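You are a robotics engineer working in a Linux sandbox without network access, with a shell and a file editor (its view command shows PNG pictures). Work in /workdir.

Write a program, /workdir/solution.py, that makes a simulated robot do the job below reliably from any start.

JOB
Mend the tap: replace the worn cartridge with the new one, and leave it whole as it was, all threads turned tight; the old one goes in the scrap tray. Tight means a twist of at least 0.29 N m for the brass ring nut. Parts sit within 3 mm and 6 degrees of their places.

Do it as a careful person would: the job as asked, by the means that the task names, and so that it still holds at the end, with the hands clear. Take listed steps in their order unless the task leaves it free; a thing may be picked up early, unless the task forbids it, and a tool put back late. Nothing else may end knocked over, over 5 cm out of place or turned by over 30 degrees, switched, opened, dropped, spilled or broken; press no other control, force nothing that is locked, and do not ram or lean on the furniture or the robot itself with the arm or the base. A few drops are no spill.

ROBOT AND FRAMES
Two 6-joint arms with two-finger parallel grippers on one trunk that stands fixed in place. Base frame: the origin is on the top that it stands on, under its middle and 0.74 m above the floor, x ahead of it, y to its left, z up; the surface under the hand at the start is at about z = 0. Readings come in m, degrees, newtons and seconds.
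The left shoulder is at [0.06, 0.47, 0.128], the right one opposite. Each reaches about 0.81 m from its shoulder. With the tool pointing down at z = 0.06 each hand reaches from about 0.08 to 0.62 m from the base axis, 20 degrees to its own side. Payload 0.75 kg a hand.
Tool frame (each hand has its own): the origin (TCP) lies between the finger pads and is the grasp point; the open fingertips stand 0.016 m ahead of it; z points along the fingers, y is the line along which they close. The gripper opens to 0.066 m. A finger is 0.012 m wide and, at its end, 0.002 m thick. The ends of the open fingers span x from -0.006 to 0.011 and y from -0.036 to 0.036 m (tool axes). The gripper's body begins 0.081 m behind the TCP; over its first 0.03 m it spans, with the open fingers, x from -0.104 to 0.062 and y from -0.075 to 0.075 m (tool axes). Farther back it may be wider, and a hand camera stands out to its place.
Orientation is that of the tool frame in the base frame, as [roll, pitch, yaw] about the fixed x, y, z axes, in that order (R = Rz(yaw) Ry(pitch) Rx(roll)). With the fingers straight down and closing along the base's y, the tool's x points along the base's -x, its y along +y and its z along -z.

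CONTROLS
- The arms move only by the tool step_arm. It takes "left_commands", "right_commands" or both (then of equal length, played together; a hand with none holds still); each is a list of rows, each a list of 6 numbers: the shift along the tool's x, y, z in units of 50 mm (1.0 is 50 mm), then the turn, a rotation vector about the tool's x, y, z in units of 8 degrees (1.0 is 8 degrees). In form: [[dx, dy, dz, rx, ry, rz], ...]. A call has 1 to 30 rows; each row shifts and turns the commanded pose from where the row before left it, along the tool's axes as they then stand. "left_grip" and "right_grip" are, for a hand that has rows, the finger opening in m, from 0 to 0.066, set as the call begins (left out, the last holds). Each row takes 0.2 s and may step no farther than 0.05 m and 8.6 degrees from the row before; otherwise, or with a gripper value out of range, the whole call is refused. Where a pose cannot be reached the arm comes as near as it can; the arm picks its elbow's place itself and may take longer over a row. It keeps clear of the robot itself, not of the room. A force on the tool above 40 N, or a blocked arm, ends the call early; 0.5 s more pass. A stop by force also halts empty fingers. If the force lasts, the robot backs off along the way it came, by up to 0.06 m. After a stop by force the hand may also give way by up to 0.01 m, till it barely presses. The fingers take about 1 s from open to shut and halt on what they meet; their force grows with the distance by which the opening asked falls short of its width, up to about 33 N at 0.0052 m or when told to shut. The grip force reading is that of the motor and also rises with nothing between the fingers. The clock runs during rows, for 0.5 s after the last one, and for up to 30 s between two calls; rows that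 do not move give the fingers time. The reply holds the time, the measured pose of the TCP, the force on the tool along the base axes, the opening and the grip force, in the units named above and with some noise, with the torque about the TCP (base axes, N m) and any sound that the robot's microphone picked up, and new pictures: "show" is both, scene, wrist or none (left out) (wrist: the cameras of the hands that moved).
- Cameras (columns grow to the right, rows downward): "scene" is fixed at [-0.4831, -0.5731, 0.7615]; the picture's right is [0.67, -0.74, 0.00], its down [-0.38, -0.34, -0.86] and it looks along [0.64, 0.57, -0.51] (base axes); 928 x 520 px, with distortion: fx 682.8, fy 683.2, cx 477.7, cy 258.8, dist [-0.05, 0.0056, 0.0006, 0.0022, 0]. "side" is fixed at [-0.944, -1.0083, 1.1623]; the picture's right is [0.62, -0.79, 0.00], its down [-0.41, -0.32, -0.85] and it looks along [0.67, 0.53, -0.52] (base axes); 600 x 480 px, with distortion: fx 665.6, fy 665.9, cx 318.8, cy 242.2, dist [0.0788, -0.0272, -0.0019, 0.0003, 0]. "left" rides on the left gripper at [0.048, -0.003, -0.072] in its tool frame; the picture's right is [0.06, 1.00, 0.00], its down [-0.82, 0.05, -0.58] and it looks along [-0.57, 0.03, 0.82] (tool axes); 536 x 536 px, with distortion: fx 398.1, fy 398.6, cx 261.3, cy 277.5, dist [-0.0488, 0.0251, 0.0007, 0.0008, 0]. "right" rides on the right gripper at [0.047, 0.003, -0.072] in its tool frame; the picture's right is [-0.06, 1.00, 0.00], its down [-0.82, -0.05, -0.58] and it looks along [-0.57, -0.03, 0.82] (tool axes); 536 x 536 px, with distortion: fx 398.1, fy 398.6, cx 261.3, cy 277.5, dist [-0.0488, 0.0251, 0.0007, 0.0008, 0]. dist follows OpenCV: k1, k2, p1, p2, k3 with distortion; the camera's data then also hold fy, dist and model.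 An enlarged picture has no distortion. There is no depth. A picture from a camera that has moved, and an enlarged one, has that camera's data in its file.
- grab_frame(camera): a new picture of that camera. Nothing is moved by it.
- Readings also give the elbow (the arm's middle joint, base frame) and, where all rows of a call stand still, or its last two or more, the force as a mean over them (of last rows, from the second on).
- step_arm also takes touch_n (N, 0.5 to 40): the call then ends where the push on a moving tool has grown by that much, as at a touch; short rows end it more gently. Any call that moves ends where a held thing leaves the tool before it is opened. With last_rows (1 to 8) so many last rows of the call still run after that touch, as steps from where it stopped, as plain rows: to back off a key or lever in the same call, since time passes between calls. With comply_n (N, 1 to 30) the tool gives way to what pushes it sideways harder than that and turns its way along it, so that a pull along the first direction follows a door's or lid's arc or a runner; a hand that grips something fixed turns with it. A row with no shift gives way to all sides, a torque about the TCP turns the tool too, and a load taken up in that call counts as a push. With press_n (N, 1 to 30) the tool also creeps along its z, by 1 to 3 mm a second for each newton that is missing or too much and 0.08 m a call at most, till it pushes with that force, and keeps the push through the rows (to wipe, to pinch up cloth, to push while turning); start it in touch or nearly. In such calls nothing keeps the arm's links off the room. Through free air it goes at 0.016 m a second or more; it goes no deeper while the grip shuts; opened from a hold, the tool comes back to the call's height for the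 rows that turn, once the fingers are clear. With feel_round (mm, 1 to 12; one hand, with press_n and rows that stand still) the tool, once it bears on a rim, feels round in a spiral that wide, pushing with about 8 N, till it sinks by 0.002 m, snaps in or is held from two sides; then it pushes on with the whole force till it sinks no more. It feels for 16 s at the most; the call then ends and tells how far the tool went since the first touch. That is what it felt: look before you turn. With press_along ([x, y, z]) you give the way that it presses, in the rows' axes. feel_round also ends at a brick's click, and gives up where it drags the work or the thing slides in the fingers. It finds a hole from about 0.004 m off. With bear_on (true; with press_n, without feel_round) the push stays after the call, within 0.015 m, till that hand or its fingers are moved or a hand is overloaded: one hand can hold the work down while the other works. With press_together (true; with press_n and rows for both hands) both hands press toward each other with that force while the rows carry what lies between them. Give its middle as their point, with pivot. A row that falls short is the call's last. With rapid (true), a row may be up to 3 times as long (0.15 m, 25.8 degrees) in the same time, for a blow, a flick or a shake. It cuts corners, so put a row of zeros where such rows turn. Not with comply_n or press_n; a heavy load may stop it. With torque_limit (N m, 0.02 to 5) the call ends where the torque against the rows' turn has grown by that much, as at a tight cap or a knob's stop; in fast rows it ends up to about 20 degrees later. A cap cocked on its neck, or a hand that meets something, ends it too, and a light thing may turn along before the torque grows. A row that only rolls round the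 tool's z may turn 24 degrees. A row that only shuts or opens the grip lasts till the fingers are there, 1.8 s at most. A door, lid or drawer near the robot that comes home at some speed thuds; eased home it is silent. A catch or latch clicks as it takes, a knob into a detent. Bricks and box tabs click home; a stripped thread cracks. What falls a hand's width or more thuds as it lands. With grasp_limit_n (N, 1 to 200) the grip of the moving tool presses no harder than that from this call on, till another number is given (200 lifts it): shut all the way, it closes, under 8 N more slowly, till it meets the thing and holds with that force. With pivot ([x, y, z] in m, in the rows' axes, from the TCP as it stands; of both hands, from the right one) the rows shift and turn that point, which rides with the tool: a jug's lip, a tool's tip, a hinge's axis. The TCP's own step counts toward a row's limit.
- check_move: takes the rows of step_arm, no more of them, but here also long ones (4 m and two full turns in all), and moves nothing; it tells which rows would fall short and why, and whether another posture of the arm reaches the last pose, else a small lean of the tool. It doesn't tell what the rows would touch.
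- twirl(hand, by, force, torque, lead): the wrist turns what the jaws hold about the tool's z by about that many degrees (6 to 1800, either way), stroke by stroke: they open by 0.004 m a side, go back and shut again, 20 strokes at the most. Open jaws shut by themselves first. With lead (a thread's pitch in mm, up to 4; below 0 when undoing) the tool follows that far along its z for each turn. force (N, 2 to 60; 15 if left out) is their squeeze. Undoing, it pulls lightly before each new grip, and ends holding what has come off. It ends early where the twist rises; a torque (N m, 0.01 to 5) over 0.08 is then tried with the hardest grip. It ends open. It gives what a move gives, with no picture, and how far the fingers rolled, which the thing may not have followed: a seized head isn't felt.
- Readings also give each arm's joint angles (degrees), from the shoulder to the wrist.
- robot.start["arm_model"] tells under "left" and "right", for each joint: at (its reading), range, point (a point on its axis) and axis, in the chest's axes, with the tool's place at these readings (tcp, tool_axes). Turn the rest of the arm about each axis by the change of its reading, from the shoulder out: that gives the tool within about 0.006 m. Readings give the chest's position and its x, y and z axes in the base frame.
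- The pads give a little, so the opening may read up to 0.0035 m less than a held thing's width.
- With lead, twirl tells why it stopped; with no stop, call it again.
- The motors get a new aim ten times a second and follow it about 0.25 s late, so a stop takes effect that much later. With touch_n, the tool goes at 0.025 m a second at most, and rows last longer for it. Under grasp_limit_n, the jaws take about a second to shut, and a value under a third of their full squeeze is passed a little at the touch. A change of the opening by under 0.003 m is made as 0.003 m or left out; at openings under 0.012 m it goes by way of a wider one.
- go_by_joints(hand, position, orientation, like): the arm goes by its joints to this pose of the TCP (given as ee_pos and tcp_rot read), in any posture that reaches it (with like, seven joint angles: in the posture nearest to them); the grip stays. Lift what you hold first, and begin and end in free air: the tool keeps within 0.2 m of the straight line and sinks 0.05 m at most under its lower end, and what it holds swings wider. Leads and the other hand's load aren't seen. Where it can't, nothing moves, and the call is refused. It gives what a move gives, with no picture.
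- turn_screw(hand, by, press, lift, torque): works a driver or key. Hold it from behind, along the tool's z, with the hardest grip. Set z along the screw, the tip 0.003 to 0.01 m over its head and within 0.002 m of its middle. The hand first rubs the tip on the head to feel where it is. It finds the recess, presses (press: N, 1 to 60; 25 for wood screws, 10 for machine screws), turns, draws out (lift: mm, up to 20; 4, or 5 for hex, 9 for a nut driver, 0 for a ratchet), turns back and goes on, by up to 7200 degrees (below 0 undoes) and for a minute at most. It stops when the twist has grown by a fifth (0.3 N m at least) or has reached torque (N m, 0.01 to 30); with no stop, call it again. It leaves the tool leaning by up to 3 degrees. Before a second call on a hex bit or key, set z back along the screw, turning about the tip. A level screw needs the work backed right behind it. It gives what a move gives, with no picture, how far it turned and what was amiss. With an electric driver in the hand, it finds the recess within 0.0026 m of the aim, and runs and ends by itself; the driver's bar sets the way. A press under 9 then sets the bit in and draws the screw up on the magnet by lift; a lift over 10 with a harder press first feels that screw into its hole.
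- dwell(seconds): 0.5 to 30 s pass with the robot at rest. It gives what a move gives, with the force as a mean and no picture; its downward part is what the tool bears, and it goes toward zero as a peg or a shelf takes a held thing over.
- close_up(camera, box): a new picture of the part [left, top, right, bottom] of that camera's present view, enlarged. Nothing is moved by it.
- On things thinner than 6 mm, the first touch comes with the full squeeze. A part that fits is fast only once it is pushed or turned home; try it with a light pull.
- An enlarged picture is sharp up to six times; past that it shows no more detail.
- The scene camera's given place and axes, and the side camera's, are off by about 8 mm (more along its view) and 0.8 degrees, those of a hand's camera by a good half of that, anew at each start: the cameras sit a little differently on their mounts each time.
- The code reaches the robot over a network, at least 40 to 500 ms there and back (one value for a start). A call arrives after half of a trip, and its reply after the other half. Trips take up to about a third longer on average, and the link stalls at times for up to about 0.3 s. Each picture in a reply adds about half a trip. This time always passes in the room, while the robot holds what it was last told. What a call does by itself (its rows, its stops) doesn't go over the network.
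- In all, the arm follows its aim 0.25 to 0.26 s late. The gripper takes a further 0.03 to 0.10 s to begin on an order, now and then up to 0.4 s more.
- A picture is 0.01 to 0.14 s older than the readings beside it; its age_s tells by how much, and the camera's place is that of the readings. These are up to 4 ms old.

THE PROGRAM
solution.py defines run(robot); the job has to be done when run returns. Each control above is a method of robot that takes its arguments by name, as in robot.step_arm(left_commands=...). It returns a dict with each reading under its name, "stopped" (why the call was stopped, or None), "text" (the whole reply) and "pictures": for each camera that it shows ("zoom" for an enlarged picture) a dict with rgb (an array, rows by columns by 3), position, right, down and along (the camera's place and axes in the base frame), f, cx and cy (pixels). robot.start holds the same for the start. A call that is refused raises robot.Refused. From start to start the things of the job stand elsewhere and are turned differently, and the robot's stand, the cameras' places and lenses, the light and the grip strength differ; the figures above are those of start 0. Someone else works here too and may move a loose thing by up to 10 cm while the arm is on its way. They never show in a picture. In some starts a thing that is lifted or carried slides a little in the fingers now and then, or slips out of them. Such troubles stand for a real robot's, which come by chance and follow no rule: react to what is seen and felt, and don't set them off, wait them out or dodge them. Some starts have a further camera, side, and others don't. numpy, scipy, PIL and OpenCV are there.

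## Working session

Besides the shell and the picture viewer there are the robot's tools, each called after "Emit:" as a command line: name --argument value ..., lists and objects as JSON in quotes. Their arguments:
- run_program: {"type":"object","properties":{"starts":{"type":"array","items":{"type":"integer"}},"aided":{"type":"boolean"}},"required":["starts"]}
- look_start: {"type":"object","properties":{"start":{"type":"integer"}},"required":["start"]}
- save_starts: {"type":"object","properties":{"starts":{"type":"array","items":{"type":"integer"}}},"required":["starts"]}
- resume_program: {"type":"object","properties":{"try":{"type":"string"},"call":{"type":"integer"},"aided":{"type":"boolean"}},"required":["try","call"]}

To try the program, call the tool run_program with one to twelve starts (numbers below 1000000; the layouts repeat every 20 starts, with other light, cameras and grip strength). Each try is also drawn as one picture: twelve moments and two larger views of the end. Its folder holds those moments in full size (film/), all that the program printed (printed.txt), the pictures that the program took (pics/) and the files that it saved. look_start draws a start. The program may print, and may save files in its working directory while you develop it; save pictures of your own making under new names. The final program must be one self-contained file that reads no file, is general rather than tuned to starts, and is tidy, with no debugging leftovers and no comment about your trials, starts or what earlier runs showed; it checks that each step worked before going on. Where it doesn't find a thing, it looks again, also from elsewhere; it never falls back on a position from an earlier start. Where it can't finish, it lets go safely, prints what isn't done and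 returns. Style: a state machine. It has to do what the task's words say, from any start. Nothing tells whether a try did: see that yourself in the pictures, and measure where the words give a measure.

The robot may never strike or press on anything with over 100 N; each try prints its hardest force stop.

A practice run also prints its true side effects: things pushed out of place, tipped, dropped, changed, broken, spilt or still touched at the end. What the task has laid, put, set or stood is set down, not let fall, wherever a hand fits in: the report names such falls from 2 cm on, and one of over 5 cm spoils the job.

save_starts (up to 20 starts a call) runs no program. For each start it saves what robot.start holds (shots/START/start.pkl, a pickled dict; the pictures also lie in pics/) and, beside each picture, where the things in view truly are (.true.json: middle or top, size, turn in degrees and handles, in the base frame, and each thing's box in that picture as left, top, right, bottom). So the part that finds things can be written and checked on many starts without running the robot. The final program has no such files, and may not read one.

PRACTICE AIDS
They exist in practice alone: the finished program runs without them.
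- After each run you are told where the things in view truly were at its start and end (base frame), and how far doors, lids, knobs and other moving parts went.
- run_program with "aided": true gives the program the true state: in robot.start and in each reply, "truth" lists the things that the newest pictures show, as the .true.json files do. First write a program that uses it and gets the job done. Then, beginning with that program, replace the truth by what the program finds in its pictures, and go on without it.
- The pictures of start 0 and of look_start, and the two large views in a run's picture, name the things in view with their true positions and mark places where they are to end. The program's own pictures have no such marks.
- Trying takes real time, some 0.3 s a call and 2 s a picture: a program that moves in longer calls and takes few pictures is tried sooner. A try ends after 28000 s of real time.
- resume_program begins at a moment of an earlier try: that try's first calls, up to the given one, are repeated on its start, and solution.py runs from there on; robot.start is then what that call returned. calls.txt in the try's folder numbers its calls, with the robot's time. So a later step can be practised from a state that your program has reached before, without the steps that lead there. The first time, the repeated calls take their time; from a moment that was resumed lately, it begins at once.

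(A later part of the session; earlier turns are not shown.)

```bash
cd /workdir; cat src/c_arm.py src/z_dev.py
```

```text
# ---------------------------------------------------------------- arms

JOINTS = [0, 1, 3, 4, 5, 6]
STICTION = np.array([0.10, 0.58, 0.38, 0.15, 0.22, 0.12]) * DEG   # half width of each joint's dead band
STIFFNESS = np.array([100.0, 250.0, 280.0, 150.0, 250.0, 10.6])   # N m / rad
LINK_MASSES = (0.8, 0.65, 0.7)
OPEN = 0.066
STILL = [0.0] * 6
NO_POINTS = np.zeros((0, 3))

# Spread of what is calibrated per arm: six joint offsets and three joint compliances.
ARM_SPREAD = np.r_[np.array([1, 2, 3, 3, 3, 7]) * DEG, np.array([0.3, 0.6, 1.5]) * DEG]


class Chain:
    """Kinematics of one arm."""

    def __init__(self, start, hand):
        model = start["arm_model"][hand]
        chest = frame(start["chest position"], rigid(np.array(start["chest axes"]).T))
        self.home = np.array(model["at"])[JOINTS] * DEG
        self.limits = np.array(model["range"])[JOINTS] * DEG
        self.points = apply(chest, np.array(model["point"])[JOINTS])
        self.axes = unit(np.array(model["axis"])[JOINTS] @ chest[:3, :3].T)
        self.tool = chest @ frame(model["tcp"], rigid(np.array(model["tool_axes"]).T))
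        self.sense = -np.sign(self.axes[0, 2])      # the two arms are mirror images
        self.shoulder = self.points[1]
        self.hand_length = norm(self.tool[:3, 3] - self.points[4])
        self.length = norm(self.points[2] - self.points[1]) + norm(self.points[4] - self.points[2])

    def links(self, q):
        pose, points, axes = np.eye(4), [], []
        for point, axis, swing in zip(self.points, self.axes, turn(self.axes * (q - self.home)[:, None])):
            points.append(apply(pose, point))
            axes.append(pose[:3, :3] @ axis)
            pose = pose @ frame(point - swing @ point, swing)
        return pose @ self.tool, np.array(points), np.array(axes)

    def pose(self, q):
        return self.links(q)[0]

    def rates(self, q):
        pose, points, axes = self.links(q)
        return np.r_[np.cross(axes, pose[:3, 3] - points).T, axes.T]

    def joints(self, target, q):
        for _ in range(30):
            pose = self.pose(q)
            miss = np.r_[target[:3, 3] - pose[:3, 3], turn_of(target[:3, :3] @ pose[:3, :3].T)]
            if norm(miss) < 1e-5:
                break
            rates = self.rates(q)
            step = np.linalg.solve(rates.T @ rates + 1e-5 * np.eye(6), rates.T @ miss)
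            q = q + step / max(1.0, norm(step) / 0.4)
        return q

    def weight(self, q):
        """Gravity's torque on each joint."""
        pose, points, axes = self.links(q)
        middles = (0.3 * points[1] + 0.7 * points[2], (points[2] + points[4]) / 2, (points[4] + pose[:3, 3]) / 2)
        torque = np.zeros(6)
        for last, mass, middle in zip((1, 2, 4), LINK_MASSES, middles):
            share = (axes * np.cross(middle - points, -9.81 * mass * UP)).sum(1)
            torque[:last + 1] += share[:last + 1]
        return torque

    def wrist(self, tool):
        """Where the wrist is, from the shoulder."""
        return tool[:3, 3] - self.hand_length * tool[:3, 2] - self.shoulder

    def stretch(self, tool):
        return norm(self.wrist(tool)) / self.length

    def bearing(self, point):
        return np.arctan2(point[1] - self.shoulder[1], point[0] - self.shoulder[0])

    def roll(self, tool):
        """About the angle of the last joint."""
        return wrap(heading_of(tool) - self.bearing(tool[:3, 3]))

    def posture(self, tool):
        """Rough joint angles for the pose, with the elbow up."""
        return np.array([-self.sense * self.bearing(tool[:3, 3]), 0.3, 1.3, 0, 1.5, self.sense * self.roll(tool)])

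    def forearm(self, tool):
        """Points under the forearm."""
        wrist = self.wrist(tool)
        bend = self.length / 2 * np.sqrt(max(1 - self.stretch(tool) ** 2, 0))
        elbow = wrist / 2 + bend * unit(UP - unit(wrist) * unit(wrist)[2])
        return self.shoulder - 0.04 * UP + np.linspace(wrist, elbow, 10)

    def drawn_in(self, tool, stretch=0.95):
        """The pose, shifted level toward the shoulder until the arm is stretched no more than that."""
        wrist = self.wrist(tool)
        excess = norm(wrist[:2]) - np.sqrt(max((stretch * self.length) ** 2 - wrist[2] ** 2, 0.04))
        return frame(-unit(wrist * [1, 1, 0]) * max(excess, 0)) @ tool

    def course(self, stops, stride):
        """Poses from stop to stop, swinging round the shoulder and rolling the way that the last joint can."""
        def split(tool):
            bearing, roll = self.bearing(tool[:3, 3]), self.roll(tool)
            return np.array([bearing, roll]), inverse(upright(self.shoulder, bearing)) @ tool @ upright(0, roll)

        poses = []
        for (first, start), (last, end) in zip(map(split, stops), map(split, stops[1:])):
            gap, (swing, spin) = step_of(inverse(start) @ end), last - first
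            length = np.hypot(norm(gap[:3]), swing * max(start[0, 3], end[0, 3]))
            count = int(max(length / stride, (norm(gap[3:]) + abs(swing + spin)) / (7.5 * DEG))) + 1
            for share in np.arange(1, count + 1) / count:
                bearing, roll = first + share * (last - first)
                poses.append(upright(self.shoulder, bearing) @ between(start, end, share) @ upright(0, -roll))
        return poses


class Arm:
    """One arm with its camera, driven in the true frame: its readings are corrected by the calibration."""

    def __init__(self, robot, hand):
        self.robot, self.hand = robot, hand
        self.chain = Chain(robot.start, hand)
        self.errors = np.zeros(len(ARM_SPREAD))
        self.heard, self.drag = "", None
        self.load = NO_POINTS       # corner points of what it holds, in the tool frame
        self.read(robot.start)
        self.mount = inverse(self.reading) @ View(robot.start["pictures"][hand]).pose
        self.found_mount = None
        self.aim = self.q.copy()
        self.droop = np.zeros(6)

    def read(self, reply):
        angles = np.array(reply[self.hand + "_tcp_rot"]) * DEG
        self.reading = frame(reply[self.hand + "_ee_pos"], Rotation.from_euler("xyz", angles).as_matrix())
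        self.q = self.chain.joints(self.reading, np.array(reply[self.hand + "_joint angles"])[JOINTS] * DEG)
        self.width = reply[self.hand + "_width"]
        self.force = reply.get(self.hand + "_mean force", reply[self.hand + "_ft_force"])[2]
        self.twist = reply[self.hand + "_torque"][2]
        self.heard += "".join(line for line in reply["text"].splitlines() if line.startswith("heard"))
        return reply

    def look(self):
        view = View(self.robot.grab_frame(camera=self.hand)["pictures"][self.hand])
        if self.found_mount is None:
            view.pose = self.mount
            self.found_mount = find_mount(view, np.eye(4), self.width)
            if self.found_mount is not None:
                self.mount = self.found_mount
        view.pose = self.pose @ self.mount
        hide_fingers(view, self.mount, self.width)
        return view

    @staticmethod
    def bend(errors, weight):
        return errors[:6] + np.r_[0, errors[6], errors[7], 0, errors[8], 0] * weight

    def pose_at(self, q):
        return self.chain.pose(q + self.bend(self.errors, self.chain.weight(q)))

    @property
    def pose(self):
        return self.pose_at(self.q)

    def joints_for(self, target, near):
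        bend = self.bend(self.errors, self.chain.weight(near))
        true = self.chain.joints(target, near + bend)
        for _ in range(2):
            bend = self.bend(self.errors, self.chain.weight(true - bend))
        return true - bend

    def reaches(self, tool):
        if self.chain.stretch(tool) > 0.97 or norm(self.chain.wrist(tool)[:2]) < 0.16:
            return False
        q = self.joints_for(tool, self.chain.posture(tool))
        return (abs(q - self.chain.limits.mean(1)) < np.diff(self.chain.limits).ravel() / 2 - 4 * DEG).all() \
            and abs(q[3]) < 70 * DEG and q[4] > 15 * DEG

    def neutral(self, q):
        """The aim at which no joint at q strains against its friction."""
        return q - self.chain.weight(q) * np.array([0, 0.18, 0.17, 0, 0, 0]) * DEG + self.droop

    def send(self, aims, grip=None, hold=0, **options):
        """Play joint aims as rows; says whether a torque limit ended them early."""
        rows, last = [], self.chain.pose(self.aim)
        for aim in aims:
            goal = self.chain.pose(aim)
            step = step_of(inverse(last) @ goal)
            count = int(max(norm(step[:3]) / 0.048, norm(step[3:]) / (8.4 * DEG))) + 1
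            poses = [between(last, goal, i / count) for i in range(count + 1)]
            rows += [(step_of(inverse(a) @ b) / np.repeat([0.05, 8 * DEG], 3)).tolist()
                     for a, b in zip(poses, poses[1:])]
            last = goal
        rows += [STILL] * hold
        if grip is not None:
            options[self.hand + "_grip"] = float(grip)
        for first in range(0, len(rows), 30):
            options[self.hand + "_commands"] = rows[first:first + 30]
            try:
                stopped = self.read(self.robot.step_arm(**options))["stopped"]
            except self.robot.Refused as refusal:
                raise Trouble(f"a move of the {self.hand} arm was refused: {refusal}") from None
            if stopped:
                self.forget_aim()
                if "torque_limit" in options:
                    return True
                raise Trouble(f"the {self.hand} arm was stopped: {stopped}")
        if len(aims):
            self.aim = aims[-1]
        return False

    def forget_aim(self):
        self.droop = np.zeros(6)
        self.aim = self.neutral(self.q)

    def move(self, *targets, stride=0.025, force=None, hold=1, **options):
        """Drive through the targets, leading each joint by its dead band.

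        `force` is an upward force that the hand bears in a contact; the joints are aimed so that it does not bend
        the arm off its course. In free air, how far each joint droops is learnt instead.
        """
        start, q, side, aims = self.q, self.q, np.zeros(6), []
        for pose in self.chain.course([self.pose, *targets], stride):
            before, q = q, self.joints_for(pose, q)
            side = np.clip(side + (q - before) / (0.12 * DEG), -1, 1)
            aims.append(self.neutral(q) + side * STICTION - (force or 0) * self.chain.rates(q)[2] / STIFFNESS)
        self.send(aims, hold=hold, **options)
        if force is not None:
            return
        self.drag, lag = None, self.aim - self.neutral(self.q)
        if abs(lag).max() > 4 * DEG:
            self.forget_aim()
        else:
            moved = (abs(self.q - start) > 0.15 * DEG) & (abs(side) > 0.9)
            self.droop += np.where(moved, 0.6 * (lag - side * STICTION), lag - np.clip(lag, -STICTION, STICTION))

    def settle(self, target, within=0.0006, ahead=0.0):
        """Correct, in free air, until the point `ahead` of the TCP is where it is at the target."""
        for _ in range(8):
            pose = self.pose
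            gap = apply(pose, UP * ahead) - apply(target, UP * ahead)
            angle = norm(turn_of(target[:3, :3] @ pose[:3, :3].T))
            if norm(gap[:2]) < within and abs(gap[2]) < within + 0.0005 and angle < 0.6 * DEG:
                return
            self.move(target, stride=0.01)
        if norm(gap) > within + 0.004:
            raise Trouble(f"the {self.hand} hand does not get to its place")

    def push(self, target, limit, sound=None, stride=0.003):
        """Feel straight up or down to the target; ends early at the sound, or held up by `limit` newtons.

        The first step down after free air tells how much of the force reading is the joints' own drag.
        Returns the distance left.
        """
        def left():
            return way * (target[2, 3] - self.pose[2, 3])

        way = np.sign(target[2, 3] - self.pose[2, 3])
        effort = 0.0 if self.drag is None else max(-way * self.force - self.drag - 4, 0.0)
        for _ in range(int(2 * left() / stride) + 30):
            before = left()
            if before < 0.0006 or sound and sound in self.heard:
                break
            self.move(raised(target, -way * max(before - stride, -0.001)), force=-way * effort, hold=2)
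            if self.drag is None:
                self.drag = min(self.force, 8.0) if way < 0 else 3.0
            resistance, stalled = max(-way * self.force - self.drag, 0.0), before - left() < 0.2 * stride
            if stalled and (resistance >= limit or effort >= limit + 4) or resistance > limit + 9:
                break
            effort = min(max(resistance, effort + 1.0 if stalled else 0.0), effort + 2.5)
        return left()

    def ease(self, target):
        """Take the strain off what the hand bears on, at its present height, and line up with the target."""
        for _ in range(2):
            self.move(at_height(target, self.pose[2, 3]), force=0.0)
        self.relax()

    def relax(self):
        self.send([self.neutral(self.q)])

    def spin(self, angle, pace, **options):
        """Turn the last joint alone, anticlockwise from above, by `pace` a row; says whether a torque limit ended it."""
        count, whole = int(np.ceil(abs(angle) / pace)), np.eye(6)[5] * self.chain.sense * angle
        return self.send([self.aim + whole * (i + 1) / count for i in range(count)], **options)

    def grip(self, opening):
        self.send([], grip=opening, hold=5)



# DEV
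import pickle, traceback, time as _time
np.set_printoptions(precision=1, suppress=True, linewidth=220)
LOG=open('log.txt','w',buffering=1)
_print=print
def log(*a): _print(*a,file=LOG)
DEV=dict(t=0,truth={},pic=0,M=None,recs=[],n=0)
def _wrap(cls,name,after=None,before=None):
    f=getattr(cls,name)
    def g(self,*a,**k):
        if before: before(self,*a,**k)
        r=f(self,*a,**k)
        if after: after(self,r,*a,**k)
        return r
    setattr(cls,name,g)
def rel(P):
    M=DEV['M']; P=inverse(M.tap)@P if M.survey else P
    return '%s tilt%s hd%.0f'%(P[:3,3]*1e3,P[:2,2]/DEG,heading_of(P)/DEG if P[2,2]<0 else yaw_of(P)/DEG)
def held(s):
    p=DEV['M'].part
    return 'held '+rel(s.pose@inverse(p.grip.pose)) if p is not None and p.grip is not None else ''
def _read(s,r,reply):
    DEV['t']=reply['time']; s.last=reply
    if reply.get('truth'): DEV['truth']={t['name']:t for t in reply['truth'] if 'centre' in t}
    x=[l for l in reply['text'].split('\n') if not l.startswith(('left','right','chest','time','stops so'))]
    if reply['stopped'] or x: log('    ! t%.0f'%reply['time'],reply['stopped'],x)
_wrap(Arm,'read',_read)
TN={'worn cartridge':'worn cartridge','new cartridge':'new cartridge','ring nut':'brass ring nut','white ring':'white','dome':'chrome dome','lever':'tap lever','button':'red index button'}
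def tru(part):
    if part is None: return ''
    return [(t['centre'],t['foot_top_z'][0],t['yaw'],t['tilt']) for n,t in DEV['truth'].items() if TN[part.name] in n]
def _look(s,v):
    DEV['pic']+=1; DEV['view']=v; v.n=DEV['pic']
    p=DEV['frame']['pictures'][s.hand]; M=DEV['M']
    if DEV['frame'].get('truth'): DEV['truth']={t['name']:t for t in DEV['frame']['truth'] if 'centre' in t}
    DEV['recs'].append(dict(n=v.n,t=DEV['t'],state=DEV.get('state'),part=M.part and M.part.name,hand=s.hand,pics={'p':dict({k:x for k,x in p.items() if k!='rgb'},png=cv2.imencode('.png',p['rgb'][:,:,::-1])[1])},tool=s.pose,mount=s.mount,width=s.width,tap=M.survey and M.tap,truth=DEV['frame'].get('truth'),grip=M.part and M.part.grip and M.part.grip.pose,taken=M.part and M.part.taken and M.part.taken.pose,pose=M.part and M.part.pose,q=s.q))
_wrap(Arm,'look',_look)
def _fit(s,r,view,outline,expected,*a,**k):
    if not hasattr(view,'n') or DEV.get('quiet'): return
    DEV['recs'][view.n-1].setdefault('fits',[]).append((s.pose,s.share))
    log('    fit#%d %.2f d%s at'%(view.n,s.share,step_of(inverse(expected)@s.pose)*[1e3,1e3,1e3,57,57,57]),rel(s.pose),tru(DEV['M'].part))
_wrap(Fit,'__init__',_fit)
def _move(s,r,*a,**k):
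    if k.get('force') is not None: log('      step',rel(s.pose),'load %.1f F %.1f w%.1f'%(k['force'],s.force,s.width*1e3))
_wrap(Arm,'move',_move)
_wrap(Arm,'push',lambda s,r,t,*a,**k:log('    push to %.1f'%(t[2,3]*1e3),a,'left %.1f'%(r*1e3),rel(s.pose),'F %.1f'%s.force,held(s)))
_wrap(Arm,'settle',lambda s,r,t,*a,**k:log('    settle',rel(s.pose),'miss',(s.pose-t)[:3,3]*1e3))
_wrap(Arm,'grip',lambda s,r,o:log('    grip %.0f -> %.1f'%(o*1e3,s.width*1e3),s.last[s.hand+'_gripper_force']))
_wrap(Arm,'spin',lambda s,r,a,*x,**k:log('    spin %.1f'%(a/DEG),r,'T %.2f'%s.twist,rel(s.pose)))
_wrap(Room,'travel',lambda s,r,arm,t,*a,**k:log('    travel',arm.hand,rel(arm.pose),'t%.0f'%DEV['t']))
def _fn(name,fmt):
    f=globals()[name]
    def g(*a,**k):
        r=f(*a,**k); log('    '+name,fmt(r)); return r
    globals()[name]=g
_fn('find_leaflet',lambda r:(r[0][:2,3]*1e3,round(yaw_of(r[0])/DEG-90),round(r[1],2)))
_fn('find_tray',lambda r:(round(r[0],2),r[1][:2,3]*1e3,round(yaw_of(r[1])/DEG)))
_fn('tap_under',lambda r:(round(r[0],2),r[1][:2,3]*1e3,round(yaw_of(r[1])/DEG)))
_fn('find_mount',lambda r:None if r is None else r[:3,3]*1e3)
_wrap(Arm,'forget_aim',before=lambda s:log('    FORGET',(s.aim-s.neutral(s.q))/DEG,s.q/DEG))
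_wrap(Mender,'sight_tap',lambda s,r,*a:log('  sight',s.arm.hand,a,'%.1f'%(r*1e3),s.tap[:2,3]*1e3,'%.1f'%(yaw_of(s.tap)/DEG)))
def _state(name):
    def before(s,*a):
        DEV['state']=name
        if name!='plan': log('== %s %s t%.0f cpu%.0f'%(name,s.part.name if s.part else '',DEV['t'],_time.process_time()))
    _wrap(Mender,name,before=before)
for _n in 'look_round find_tap calibrate take_stock plan take_off unscrew pick_up lay_down put_on press_home inspect screw_on tighten find recover finish give_up'.split(): _state(_n)
def print(*a): _print(*a); log('TROUBLE',*a,'t%.0f'%DEV['t'])
def _quiet(name,after):
    f=globals()[name]
    def g(*a,**k):
        q=DEV.get('quiet'); DEV['quiet']=True; t=_time.process_time()
        try: r=f(*a,**k)
        finally: DEV['quiet']=q
        if not q: after(r,_time.process_time()-t,*a)
        return r
    globals()[name]=g
def _name(shape): return next(n for n,s in SHAPES.items() if s is shape)
def _note(view,shape,r): DEV['recs'][view.n-1].update(part=_name(shape)); DEV['recs'][view.n-1].setdefault('fits',[]).append((r[1],r[0]))
def _d(a,b): return '%s %s'%((b-a)[:3,3]*1e3,turn_of(b[:3,:3]@a[:3,:3].T)/DEG)
_quiet('find_part',lambda r,t,view,shape,guess,*a:(_note(view,shape,(r[0].share,r[1])),log('    part#%d %.2f d'%(view.n,r[0].share),_d(guess,r[1]),'at',rel(r[1]),'tilt %.0f'%(tilt_of(r[1])/DEG),tru(DEV['M'].part))))
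_quiet('find_held',lambda r,t,view,shape,tool,taken:(_note(view,shape,r),log('    held#%d %.2f %s d'%(view.n,r[0],'SLID' if r[2] else ''),_d(inverse(tool)@taken,inverse(tool)@r[1]),'tilt %.0f'%(tilt_of(r[1])/DEG),tru(DEV['M'].part))))
_quiet('make_out',lambda r,t,views,shape,g,*a:([_note(v,shape,r) for v in views],log('  MADE OUT',[v.n for v in views],len(g),'%.2f'%r[0],apply(r[1],shape.middle)*1e3,'tilt %.0f cpu %.0f'%(tilt_of(r[1])/DEG,t),[x for n,x in ((n,(t['centre'],t['tilt'])) for n,t in DEV['truth'].items()) if TN[_name(shape)] in n])))
_wrap(Room,'strays',lambda s,r,v,sh:log('    strays#%s'%getattr(v,'n',''),[p[:2]*1e3 for p in r]))
def _lean(t): return 'lean %.0f (x%+.2f y%+.2f)'%(lean_of(t)/DEG,t[2,0],t[2,1])
_wrap(Planner,'way',lambda s,r,**k:log('  WAY',r[0].hand,'grip',next(i for i,g in enumerate(s.part.grips) if g is r[1]),_lean(r[2]),'from tilt %.0f'%(tilt_of(s.part.pose)/DEG),'cpu%.0f'%_time.process_time()))
_wrap(Mender,'place_for',lambda s,r:log('  PLACE',s.arm.hand,r[:3,3]*1e3,_lean(r),'tilt %.0f'%(tilt_of(r@inverse(s.part.grip.pose))/DEG),'cpu%.0f'%_time.process_time()))
_wrap(Mender,'take_stock',lambda s,r:log('  lever yaw %.1f'%(s.lever.yaw/DEG),'errors',[a.errors/DEG for a in s.arms]))
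def _seated(s,r,pose):
    if s.part in s.stack: log('  SEATED',s.part.name); find_part(s.arm.look(),s.part.shape,pose,0.004)
class _Robot:
    def __init__(s,r): s.r=r
    def __getattr__(s,n): return getattr(s.r,n)
    def grab_frame(s,**k): DEV['frame']=s.r.grab_frame(**k); return DEV['frame']
def run(robot):
    robot=_Robot(robot)
    M=DEV['M']=Mender.__new__(Mender); M.survey=None
    try:
        M.__init__(robot); M.run()
    except Exception:
        log(traceback.format_exc()); _print('CRASH',traceback.format_exc()[-150:])
    pickle.dump(DEV['recs'],open('rec.pkl','wb'))
    pickle.dump(dict(cells=M.room.cells,free=M.room.free,solids={n:[x.points for x in s] for n,s in M.room.solids.items()}),open('room.pkl','wb'))
```

```bash
cd /workdir; cat src/a_geo.py src/b_cam.py
```

```text
"""Mend the tap: strip it, scrap the worn cartridge, fit the new one and build it up again.

Each arm is calibrated against the tap with its hand camera. Things are located by fitting their outlines to the
pictures, contacts are made by feel, and a state machine (`Mender`) strings the steps together.
"""

from collections import Counter
from contextlib import suppress
from functools import lru_cache
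from itertools import islice
from typing import NamedTuple

import cv2
import numpy as np
from scipy.optimize import least_squares
from scipy.spatial import ConvexHull
from scipy.spatial.transform import Rotation

DEG = np.pi / 180
UP = np.array([0.0, 0.0, 1.0])


class Trouble(Exception):
    """A step did not work."""


# ---------------------------------------------------------------- poses (4 x 4 matrices)

def unit(v):
    return v / (np.linalg.norm(v, axis=-1, keepdims=True) + 1e-15)


def norm(v):
    return float(np.linalg.norm(v))


def turn(rotvec):
    return Rotation.from_rotvec(rotvec).as_matrix()


def turn_of(matrix):
    return Rotation.from_matrix(matrix).as_rotvec()


def wrap(angle):
    return (angle + np.pi) % (2 * np.pi) - np.pi


def frame(position=(0, 0, 0), axes=None):
    pose = np.eye(4)
    pose[:3, 3] = position
    if axes is not None:
        pose[:3, :3] = axes
    return pose


def inverse(pose):
    return frame(-pose[:3, :3].T @ pose[:3, 3], pose[:3, :3].T)


def apply(pose, points):
    return np.asarray(points) @ pose[:3, :3].T + pose[:3, 3]


def nudge(step):
    """The pose of a shift step[:3] and a rotation vector step[3:]."""
    return frame(step[:3], turn(step[3:]))


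def step_of(pose):
    return np.r_[pose[:3, 3], turn_of(pose[:3, :3])]


def raised(pose, height):
    return frame(UP * height) @ pose


def backed(tool, distance):
    return tool @ frame(-UP * distance)


def at_height(pose, height):
    return raised(pose, height - pose[2, 3])


def upright(position, yaw=0.0):
    return frame(position, turn(UP * yaw))


def yaw_of(pose):
    return np.arctan2(pose[1, 0], pose[0, 0])


def apart(one, other):
    """The level distance between two poses."""
    return norm(one[:2, 3] - other[:2, 3])


def hand_down(position, heading, lean=0.0):
    """Tool pose with the camera looking toward `heading`, the fingers leaning that way by `lean`."""
    return frame(position, turn(UP * heading) @ turn([0, np.pi - lean, 0]))


def heading_of(tool):
    return np.arctan2(-tool[0, 1], tool[1, 1])


def toward(heading):
    return np.array([np.cos(heading), np.sin(heading), 0.0])


def lean_of(pose):
    return np.arccos(min(1.0, abs(pose[2, 2])))


def tilt_of(pose):
    return np.arccos(np.clip(pose[2, 2], -1, 1))


def between(start, end, share):
    swing = turn_of(end[:3, :3] @ start[:3, :3].T)
    return frame(start[:3, 3] + share * (end[:3, 3] - start[:3, 3]), turn(swing * share) @ start[:3, :3])


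def rigid(matrix):
    left, _, right = np.linalg.svd(matrix)
    return left @ right


def jacobian(function, point, steps):
    base = function(point)
    return np.array([(function(point + step) - base) / norm(step) for step in np.diag(steps)]).T


def grid(*ranges):
    return np.stack(np.meshgrid(*ranges, indexing="ij"), -1).reshape(-1, len(ranges))


def span(reach, stride):
    """Evenly spaced values from -reach to reach, with 0 among them."""
    count = int(np.ceil(reach / stride - 1e-6))
    return np.linspace(-reach, reach, 2 * count + 1)


def nudges(x=(0,), y=(0,), z=(0,), roll=(0,), pitch=(0,), yaw=(0,)):
    """The poses of all combinations of the given shifts and turns."""
    steps = grid(x, y, z, roll, pitch, yaw).astype(float)
    poses = np.tile(np.eye(4), (len(steps), 1, 1))
    poses[:, :3, 3], poses[:, :3, :3] = steps[:, :3], turn(steps[:, 3:])
    return poses


def spread_of(shift, angle):
    """The covariance of a nudge."""
    return np.diag(np.r_[np.broadcast_to(shift, 3), np.broadcast_to(angle, 3)] ** 2)


# ---------------------------------------------------------------- pictures

# How an edge shows: the colour weights that fall from inside to outside; ANY is any change of colour.
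PALE, RED, BLUE, YELLOW, DARK, ANY = range(6)
CONTRAST = np.array([[0, 0, 1], [1, -1, 0], [-0.7, 0, 0.7], [0.5, 0.3, -0.8], [-1, 0, 0], [0, 0, 0]])


class View:
    """A picture and the pose of its camera (x right, y down, z along)."""

    def __init__(self, picture):
        axes = rigid(np.array([picture["right"], picture["down"], picture["along"]], float).T)
        self.pose = frame(picture["position"], axes)
        self.focal = np.array([picture["f"], picture.get("fy", picture["f"])], float)
        self.centre = np.array([picture["cx"], picture["cy"]], float)
        self.dist = np.array(picture.get("dist", np.zeros(5)), float)
        self.rgb = np.asarray(picture["rgb"]).astype(np.float32)
        self.size = np.array(self.rgb.shape[1::-1])
        self.hidden = np.zeros(self.rgb.shape[:2], np.float32)

    @lru_cache(maxsize=8)
    def blurred(self, width):
        return cv2.GaussianBlur(self.rgb, (0, 0), width)

    def project(self, points):
        """Pixels of points given in the camera's own frame."""
        flat = points[..., :2] / np.maximum(points[..., 2:], 1e-3)
        x, y = flat[..., 0], flat[..., 1]
        k1, k2, p1, p2, k3 = self.dist
        r2 = np.minimum(x * x + y * y, 2.0)
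        bulge = 1 + r2 * (k1 + r2 * (k2 + r2 * k3))
        bent = [x * bulge + 2 * p1 * x * y + p2 * (r2 + 2 * x * x), y * bulge + p1 * (r2 + 2 * y * y) + 2 * p2 * x * y]
        return np.stack(bent, -1) * self.focal + self.centre

    def pixels(self, points):
        return self.project(apply(inverse(self.pose), points))

    def scale(self, point):
        """Pixels per metre at a point of the base frame."""
        return self.focal[0] / max(apply(inverse(self.pose), point)[2], 0.03)

    def on_level(self, pixel, height):
        """The point at that height which shows at the pixel."""
        matrix = np.array([[self.focal[0], 0, self.centre[0]], [0, self.focal[1], self.centre[1]], [0, 0, 1]])
        flat = cv2.undistortPoints(np.array(pixel, float).reshape(1, 1, 2), matrix, self.dist).ravel()
        ray, eye = self.pose[:3, :3] @ np.r_[flat, 1], self.pose[:3, 3]
        return eye + ray * (height - eye[2]) / min(ray[2], -1e-3)

    @staticmethod
    def sample(image, pixels):
        rows = np.clip(pixels, -9, 9999).reshape(-1, pixels.shape[-2], 2).astype(np.float32)
        values = cv2.remap(image, rows[..., 0], rows[..., 1], cv2.INTER_LINEAR, borderMode=cv2.BORDER_REPLICATE)
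        return values.reshape(pixels.shape[:-1] + image.shape[2:])

    def shows(self, pixels, margin=3):
        inside = ((pixels > margin) & (pixels < self.size - 1 - margin)).all(-1)
        return inside & (self.sample(self.hidden, pixels) < 0.5)

    def hide(self, points, margin=0.0):
        """Rule out the part of the picture that a body with these corner points covers."""
        points = points[apply(inverse(self.pose), points)[:, 2] > 0.01]
        if len(points) > 2:
            corners = cv2.convexHull(np.round(self.pixels(points)).astype(np.int32))
            cv2.fillConvexPoly(self.hidden, corners, 1.0)
            cv2.polylines(self.hidden, [corners], True, 1.0, 1 + int(2 * margin * self.scale(points.mean(0))))

    def across(self, pixels, normals, reach):
        """Colours along each normal in half-pixel steps, smoothed along the edge."""
        steps = np.arange(-reach, reach + 0.01, 0.5)
        lines = pixels[:, None] + steps[None, :, None] * normals[:, None]
        along = normals[:, None, ::-1] * [1, -1]
        return steps, sum(self.sample(self.rgb, lines + k * along) for k in (-1.5, -0.5, 0.5, 1.5)) / 4

    def coloured(self, colour):
        r, g, b = self.blurred(0.8).transpose(2, 0, 1)
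        return {RED: r - np.maximum(g, b) > 0.5 * (r + 20), BLUE: b - r > 0.35 * (b + 20),
                YELLOW: (np.minimum(r, g) - b > 0.55 * (g + 20)) & (g > 0.55 * r)}[colour]

    def against(self, points):
        """Two masks: what has the tint seen at most of these points, and what has another and is not dark."""
        pixels = self.pixels(points)[:, None]
        pixels = pixels[self.shows(pixels)[:, 0]]
        if len(pixels) < 150:
            return np.zeros((2, *self.hidden.shape), bool)
        colours = self.blurred(1.0) + 5
        usual, light = np.median(self.sample(colours, pixels)[:, 0], 0), colours.sum(-1)
        alike = np.linalg.norm(colours / light[..., None] - usual / usual.sum(), axis=-1) < 0.05
        return alike, ~alike & (light > 0.6 * usual.sum()) & (self.hidden < 0.5)

    def blobs(self, mask, height, width):
        """Points at that height where a patch of the mask shows, about `width` across."""
        _, _, stats, middles = cv2.connectedComponentsWithStats(mask.astype(np.uint8))
        points = [(self.on_level(middle, height), area) for middle, area in zip(middles[1:], stats[1:, 4]) if area > 15]
        return [point for point, area in points if 0.4 < np.sqrt(area) / (width * self.scale(point)) < 1.7]

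    def buttons(self):
        return self.blobs(self.coloured(RED), BUTTON_TOP, 0.02)


# ---------------------------------------------------------------- outlines

class Edges:
    """Points on a model's edges, their outward normals and how each shows."""

    def __init__(self, points, normals, kinds):
        self.points, self.normals = points, normals
        self.kinds = np.broadcast_to(kinds, len(points))

    def __len__(self):
        return len(self.points)

    def __add__(self, other):
        return Edges(np.r_[self.points, other.points], np.r_[self.normals, other.normals],
                     np.r_[self.kinds, other.kinds])

    def only(self, keep):
        return Edges(self.points[keep], self.normals[keep], self.kinds[keep])

    def sparse(self):
        return self.only(slice(0, None, 2))

    def moved(self, pose):
        return Edges(apply(pose, self.points), self.normals @ pose[:3, :3].T, self.kinds)


NO_EDGES = Edges(np.zeros((0, 3)), np.zeros((0, 3)), ANY)


def line_edges(eye, start, end, outward, count, kind, rounding=0.0):
    start, end = np.array(start, float), np.array(end, float)
    normal = unit(np.cross(end - start, eye - start))
    normal *= np.sign(normal @ outward)
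    points = start + np.linspace(0, 1, count)[:, None] * (end - start) + rounding * normal
    return Edges(points, np.tile(normal, (count, 1)), kind)


def circle_edges(eye, radius, height, kind, count=48):
    angles = np.arange(count) * 2 * np.pi / count
    outward = np.c_[np.cos(angles), np.sin(angles), 0 * angles]
    points = outward * radius + UP * height
    normals = unit(np.cross(np.cross(UP, outward), eye - points))
    return Edges(points, normals * np.sign((normals * outward).sum(1))[:, None], kind)


def flank_edges(eye, radius, bottom, top, kind, count=6):
    """The two straight outlines of an upright cylinder."""
    edges, distance = NO_EDGES, norm(eye[:2])
    if distance > 1.2 * radius:
        for side in (-1, 1):
            outward = toward(np.arctan2(eye[1], eye[0]) + side * np.arccos(radius / distance))
            edges += line_edges(eye, outward * radius + UP * bottom, outward * radius + UP * top, outward, count, kind)
    return edges


def slab_edges(eye, size, corner, kind, rounding=0.002):
    """The outline of a slab on the table; `size` is its half length, half width and height."""
    edges = NO_EDGES
    for axis, side in ((0, 1), (0, -1), (1, 1), (1, -1)):
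        outward, along = side * np.eye(3)[axis], np.eye(3)[1 - axis] * (size[1 - axis] - corner)
        beyond = eye @ outward > size[axis]
        middle = outward * (size[axis] - rounding) + UP * (rounding if beyond else size[2] - rounding)
        edges += line_edges(eye, middle - along, middle + along, outward, 28, kind, rounding)
        if eye @ outward > size[axis] + 0.25 * eye[2]:
            crease = outward * (size[axis] - 0.0006) + UP * (size[2] - 0.0006)
            edges += line_edges(eye, crease - along, crease + along, outward, 20, ANY)
    return edges


def behind_cylinder(points, eye, radius, bottom, top):
    ray = eye - points
    a = (ray[:, :2] ** 2).sum(1) + 1e-12
    b = (points[:, :2] * ray[:, :2]).sum(1)
    room = b * b - a * ((points[:, :2] ** 2).sum(1) - radius ** 2)
    root = np.sqrt(np.maximum(room, 0))
    ends = (np.array([[bottom], [top]]) - points[:, 2]) / (ray[:, 2] + 1e-12)
    first = np.maximum(np.maximum((-b - root) / a, ends.min(0)), 0)
    last = np.minimum(np.minimum((-b + root) / a, ends.max(0)), 1)
    return (room > 0) & (last > first)


def behind_box(points, eye, low, high):
    ends = (np.array([low, high])[:, None] - points) / (eye - points + 1e-12)
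    return np.minimum(ends.max(0).min(1), 1) > np.maximum(ends.min(0).max(1), 0)


def contrast(inner, outer, kinds):
    """How strongly edges of these kinds show between two colours; the edges run along the last axis but one."""
    change = inner - outer
    strength = np.where(kinds == ANY, np.linalg.norm(change, axis=-1) / 1.7, (change * CONTRAST[kinds]).sum(-1))
    return strength / ((inner + outer).mean(-1) / 2 + 40)


def nearest_edges(view, edges, reach):
    """Where each edge point (camera frame) is seen: the strongest step within reach, nearer ones preferred."""
    pixels = view.project(edges.points)
    normals = unit(view.project(edges.points + 1e-4 * edges.normals) - pixels)
    steps, colours = view.across(pixels, normals, reach + 1)
    steps, strength = steps[1:-1], contrast(colours[:, :-2], colours[:, 2:], edges.kinds[:, None])
    middle = strength[:, 1:-1]
    peaks = (middle >= strength[:, :-2]) & (middle > strength[:, 2:])
    merit = np.where(peaks, np.minimum(middle, 0.25), 0) * np.exp(-(steps[1:-1] / reach) ** 2)
    best, rows = merit.argmax(1) + 1, np.arange(len(pixels))
    a, b, c = (strength[rows, best + k] for k in (-1, 0, 1))
    offsets = steps[best] + 0.25 * np.clip((a - c) / (a - 2 * b + c - 1e-9), -1, 1)
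    weights = np.clip((b - 0.02) / 0.08, 0, 1) * (merit.max(1) > 0)
    return pixels + offsets[:, None] * normals, normals, weights


def sweep(view, edges, poses, stride, least=1.0):
    """How well the edges show (up to 1) at each of many poses that lie about `stride` metres apart.

    Edges out of sight do not count against a pose while the share `least` of them is in sight.
    """
    if len(edges) < 8:
        return np.zeros(len(poses))
    if len(poses) > 900:
        return np.concatenate([sweep(view, edges, half, stride, least) for half in np.array_split(poses, 2)])
    gap = float(np.clip(round(0.8 * stride * view.scale(poses[len(poses) // 2, :3, 3])), 1.5, 24))
    poses = inverse(view.pose) @ poses
    swings = poses[:, :3, :3].transpose(0, 2, 1)
    points = edges.points @ swings + poses[:, None, :3, 3]
    pixels = view.project(points)
    normals = unit(view.project(points + 1e-4 * edges.normals @ swings) - pixels)
    inner, outer = (view.sample(view.blurred(gap / 2), pixels + side * gap * normals) for side in (-1, 1))
    strength, shown = np.clip(contrast(inner, outer, edges.kinds) / 0.3, -0.7, 1), view.shows(pixels)
    return (strength * shown).sum(1) / np.maximum(shown.sum(1), least * len(edges))


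def search(view, outline, centres, moves, stride, least=1.0):
    """The best score and pose among all `moves` of all `centres`."""
    best = (-1.0, centres[0])
    for centre in centres:
        edges = outline(apply(inverse(centre), view.pose[:3, 3]))
        scores = sweep(view, edges.sparse(), centre @ moves, stride, least)
        if scores.max() > best[0]:
            best = (scores.max(), centre @ moves[scores.argmax()])
    return best


class Fit:
    """A model's pose, fitted to a picture's edges under a Gaussian prior.

    `outline(eye)` gives the model's visible edges; `spread` is the prior's covariance for a nudge of `expected`.
    `share` tells how much of the outline the picture bears out, to within the model's own `roughness`; `support`
    is the length borne out less half the length that is not, in pixels.
    """

    NOISE = 0.6

    def __init__(self, view, outline, expected, spread, start=None, reaches=(5, 3, 2.5), roughness=0.0):
        whiten = np.linalg.cholesky(np.linalg.inv(spread)).T
        step = np.zeros(6) if start is None else step_of(inverse(expected) @ start)
        prior = inverse(view.pose) @ expected
        self.knowledge, self.share, self.support = np.zeros((6, 6)), 0.0, 0.0
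        for reach in reaches:
            pose = prior @ nudge(step)
            edges = outline(inverse(pose)[:3, 3])
            if len(edges):
                edges = edges.only(view.shows(view.project(apply(pose, edges.points))))
            if len(edges) < 16:
                self.share = 0.0
                break
            seen, normals, weights = nearest_edges(view, edges.moved(pose), reach)

            def misses(trial):
                return ((view.project(apply(prior @ nudge(trial), edges.points)) - seen) * normals).sum(1)

            rates = jacobian(misses, step, [1e-5] * 6)
            for scale in (reach / 2, reach / 3, reach / 4, reach / 5):
                miss = misses(step)
                trust = weights / (1 + (miss / scale) ** 2) ** 2 / max(self.NOISE, scale) ** 2
                self.knowledge = rates.T @ (rates * trust[:, None])
                step = step - np.linalg.solve(self.knowledge + whiten.T @ whiten,
                                              rates.T @ (miss * trust) + whiten.T @ whiten @ step)
            close = abs(misses(step)) < max(0.8, roughness * view.scale(expected[:3, 3]))
            borne = close & (weights > 0.25)
            self.share = borne.mean()
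            self.support = 5 * (len(np.unique(seen[borne] // 5, axis=0)) - len(np.unique(seen[~borne] // 5, axis=0)) / 2)
        self.pose = expected @ nudge(step)


# ---------------------------------------------------------------- the fingers, in the tool frame

TIP = 0.016
PAD = np.array([0.003, 0, 0.011])       # the middle of the pads' ends
MIRRORS = (np.array([1, -1, 1]), np.array([1, 1, 1]))


def finger_lines(width):
    """One finger's three outlines as (start, end, outward); the other finger is its mirror image."""
    y = width / 2 - 0.0002
    back, back_way = np.array([-0.0023, y, TIP]), np.array([-0.371, 0.1047, -1])
    flank, flank_way = np.array([0.00766, y + 0.0018, TIP]), np.array([0.197, 0.4446, -1])
    return ((back + 0.002 * back_way, back + 0.04 * back_way, [-0.3, -1, 0]),
            ([-0.0008, y, TIP], [0.0076, y + 0.0002, TIP + 0.0003], [0, -1, 0.3]),
            (flank + 0.001 * flank_way, flank + 0.014 * flank_way, [1, 0.3, 1]))


def hide_fingers(view, mount, width):
    for mirror in MIRRORS:
        (back, low, _), _, (flank, high, _) = finger_lines(width)
        corners = np.array([back + 1.6 * (low - back), [-0.0026, width / 2, TIP], [0.0094, width / 2, TIP],
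                            [0.0094, width / 2 + 0.002, TIP], flank + 3 * (high - flank)])
        pixels = view.project(apply(inverse(mount), corners * mirror))
        aside = pixels[-1, 0] + 400 * mirror[1]
        polygon = np.r_[pixels, [[aside, pixels[-1, 1]], [aside, 2000], [pixels[0, 0], 2000]]]
        cv2.fillPoly(view.hidden, [np.round(polygon).astype(np.int32)], 1.0)
    view.hidden = cv2.dilate(view.hidden, np.ones((9, 9), np.uint8))


def find_mount(view, tool, width):
    """The camera's true pose in the tool frame, from the fingers' outlines; None where they are not made out."""
    def outline(eye):
        return sum((line_edges(eye, start * mirror, end * mirror, outward * mirror, count, DARK) for mirror in MIRRORS
                    for (start, end, outward), count in zip(finger_lines(width), (16, 8, 12))), NO_EDGES)

    shifts = span(0.015, 0.001)
    _, start = search(view, outline, [tool], nudges(shifts, shifts, shifts), 0.001)
    fit = Fit(view, outline, tool, spread_of(0.006, 0.3 * DEG), start, reaches=(6, 4, 2.5, 2))
    return inverse(fit.pose) @ view.pose if fit.share > 0.7 else None
```

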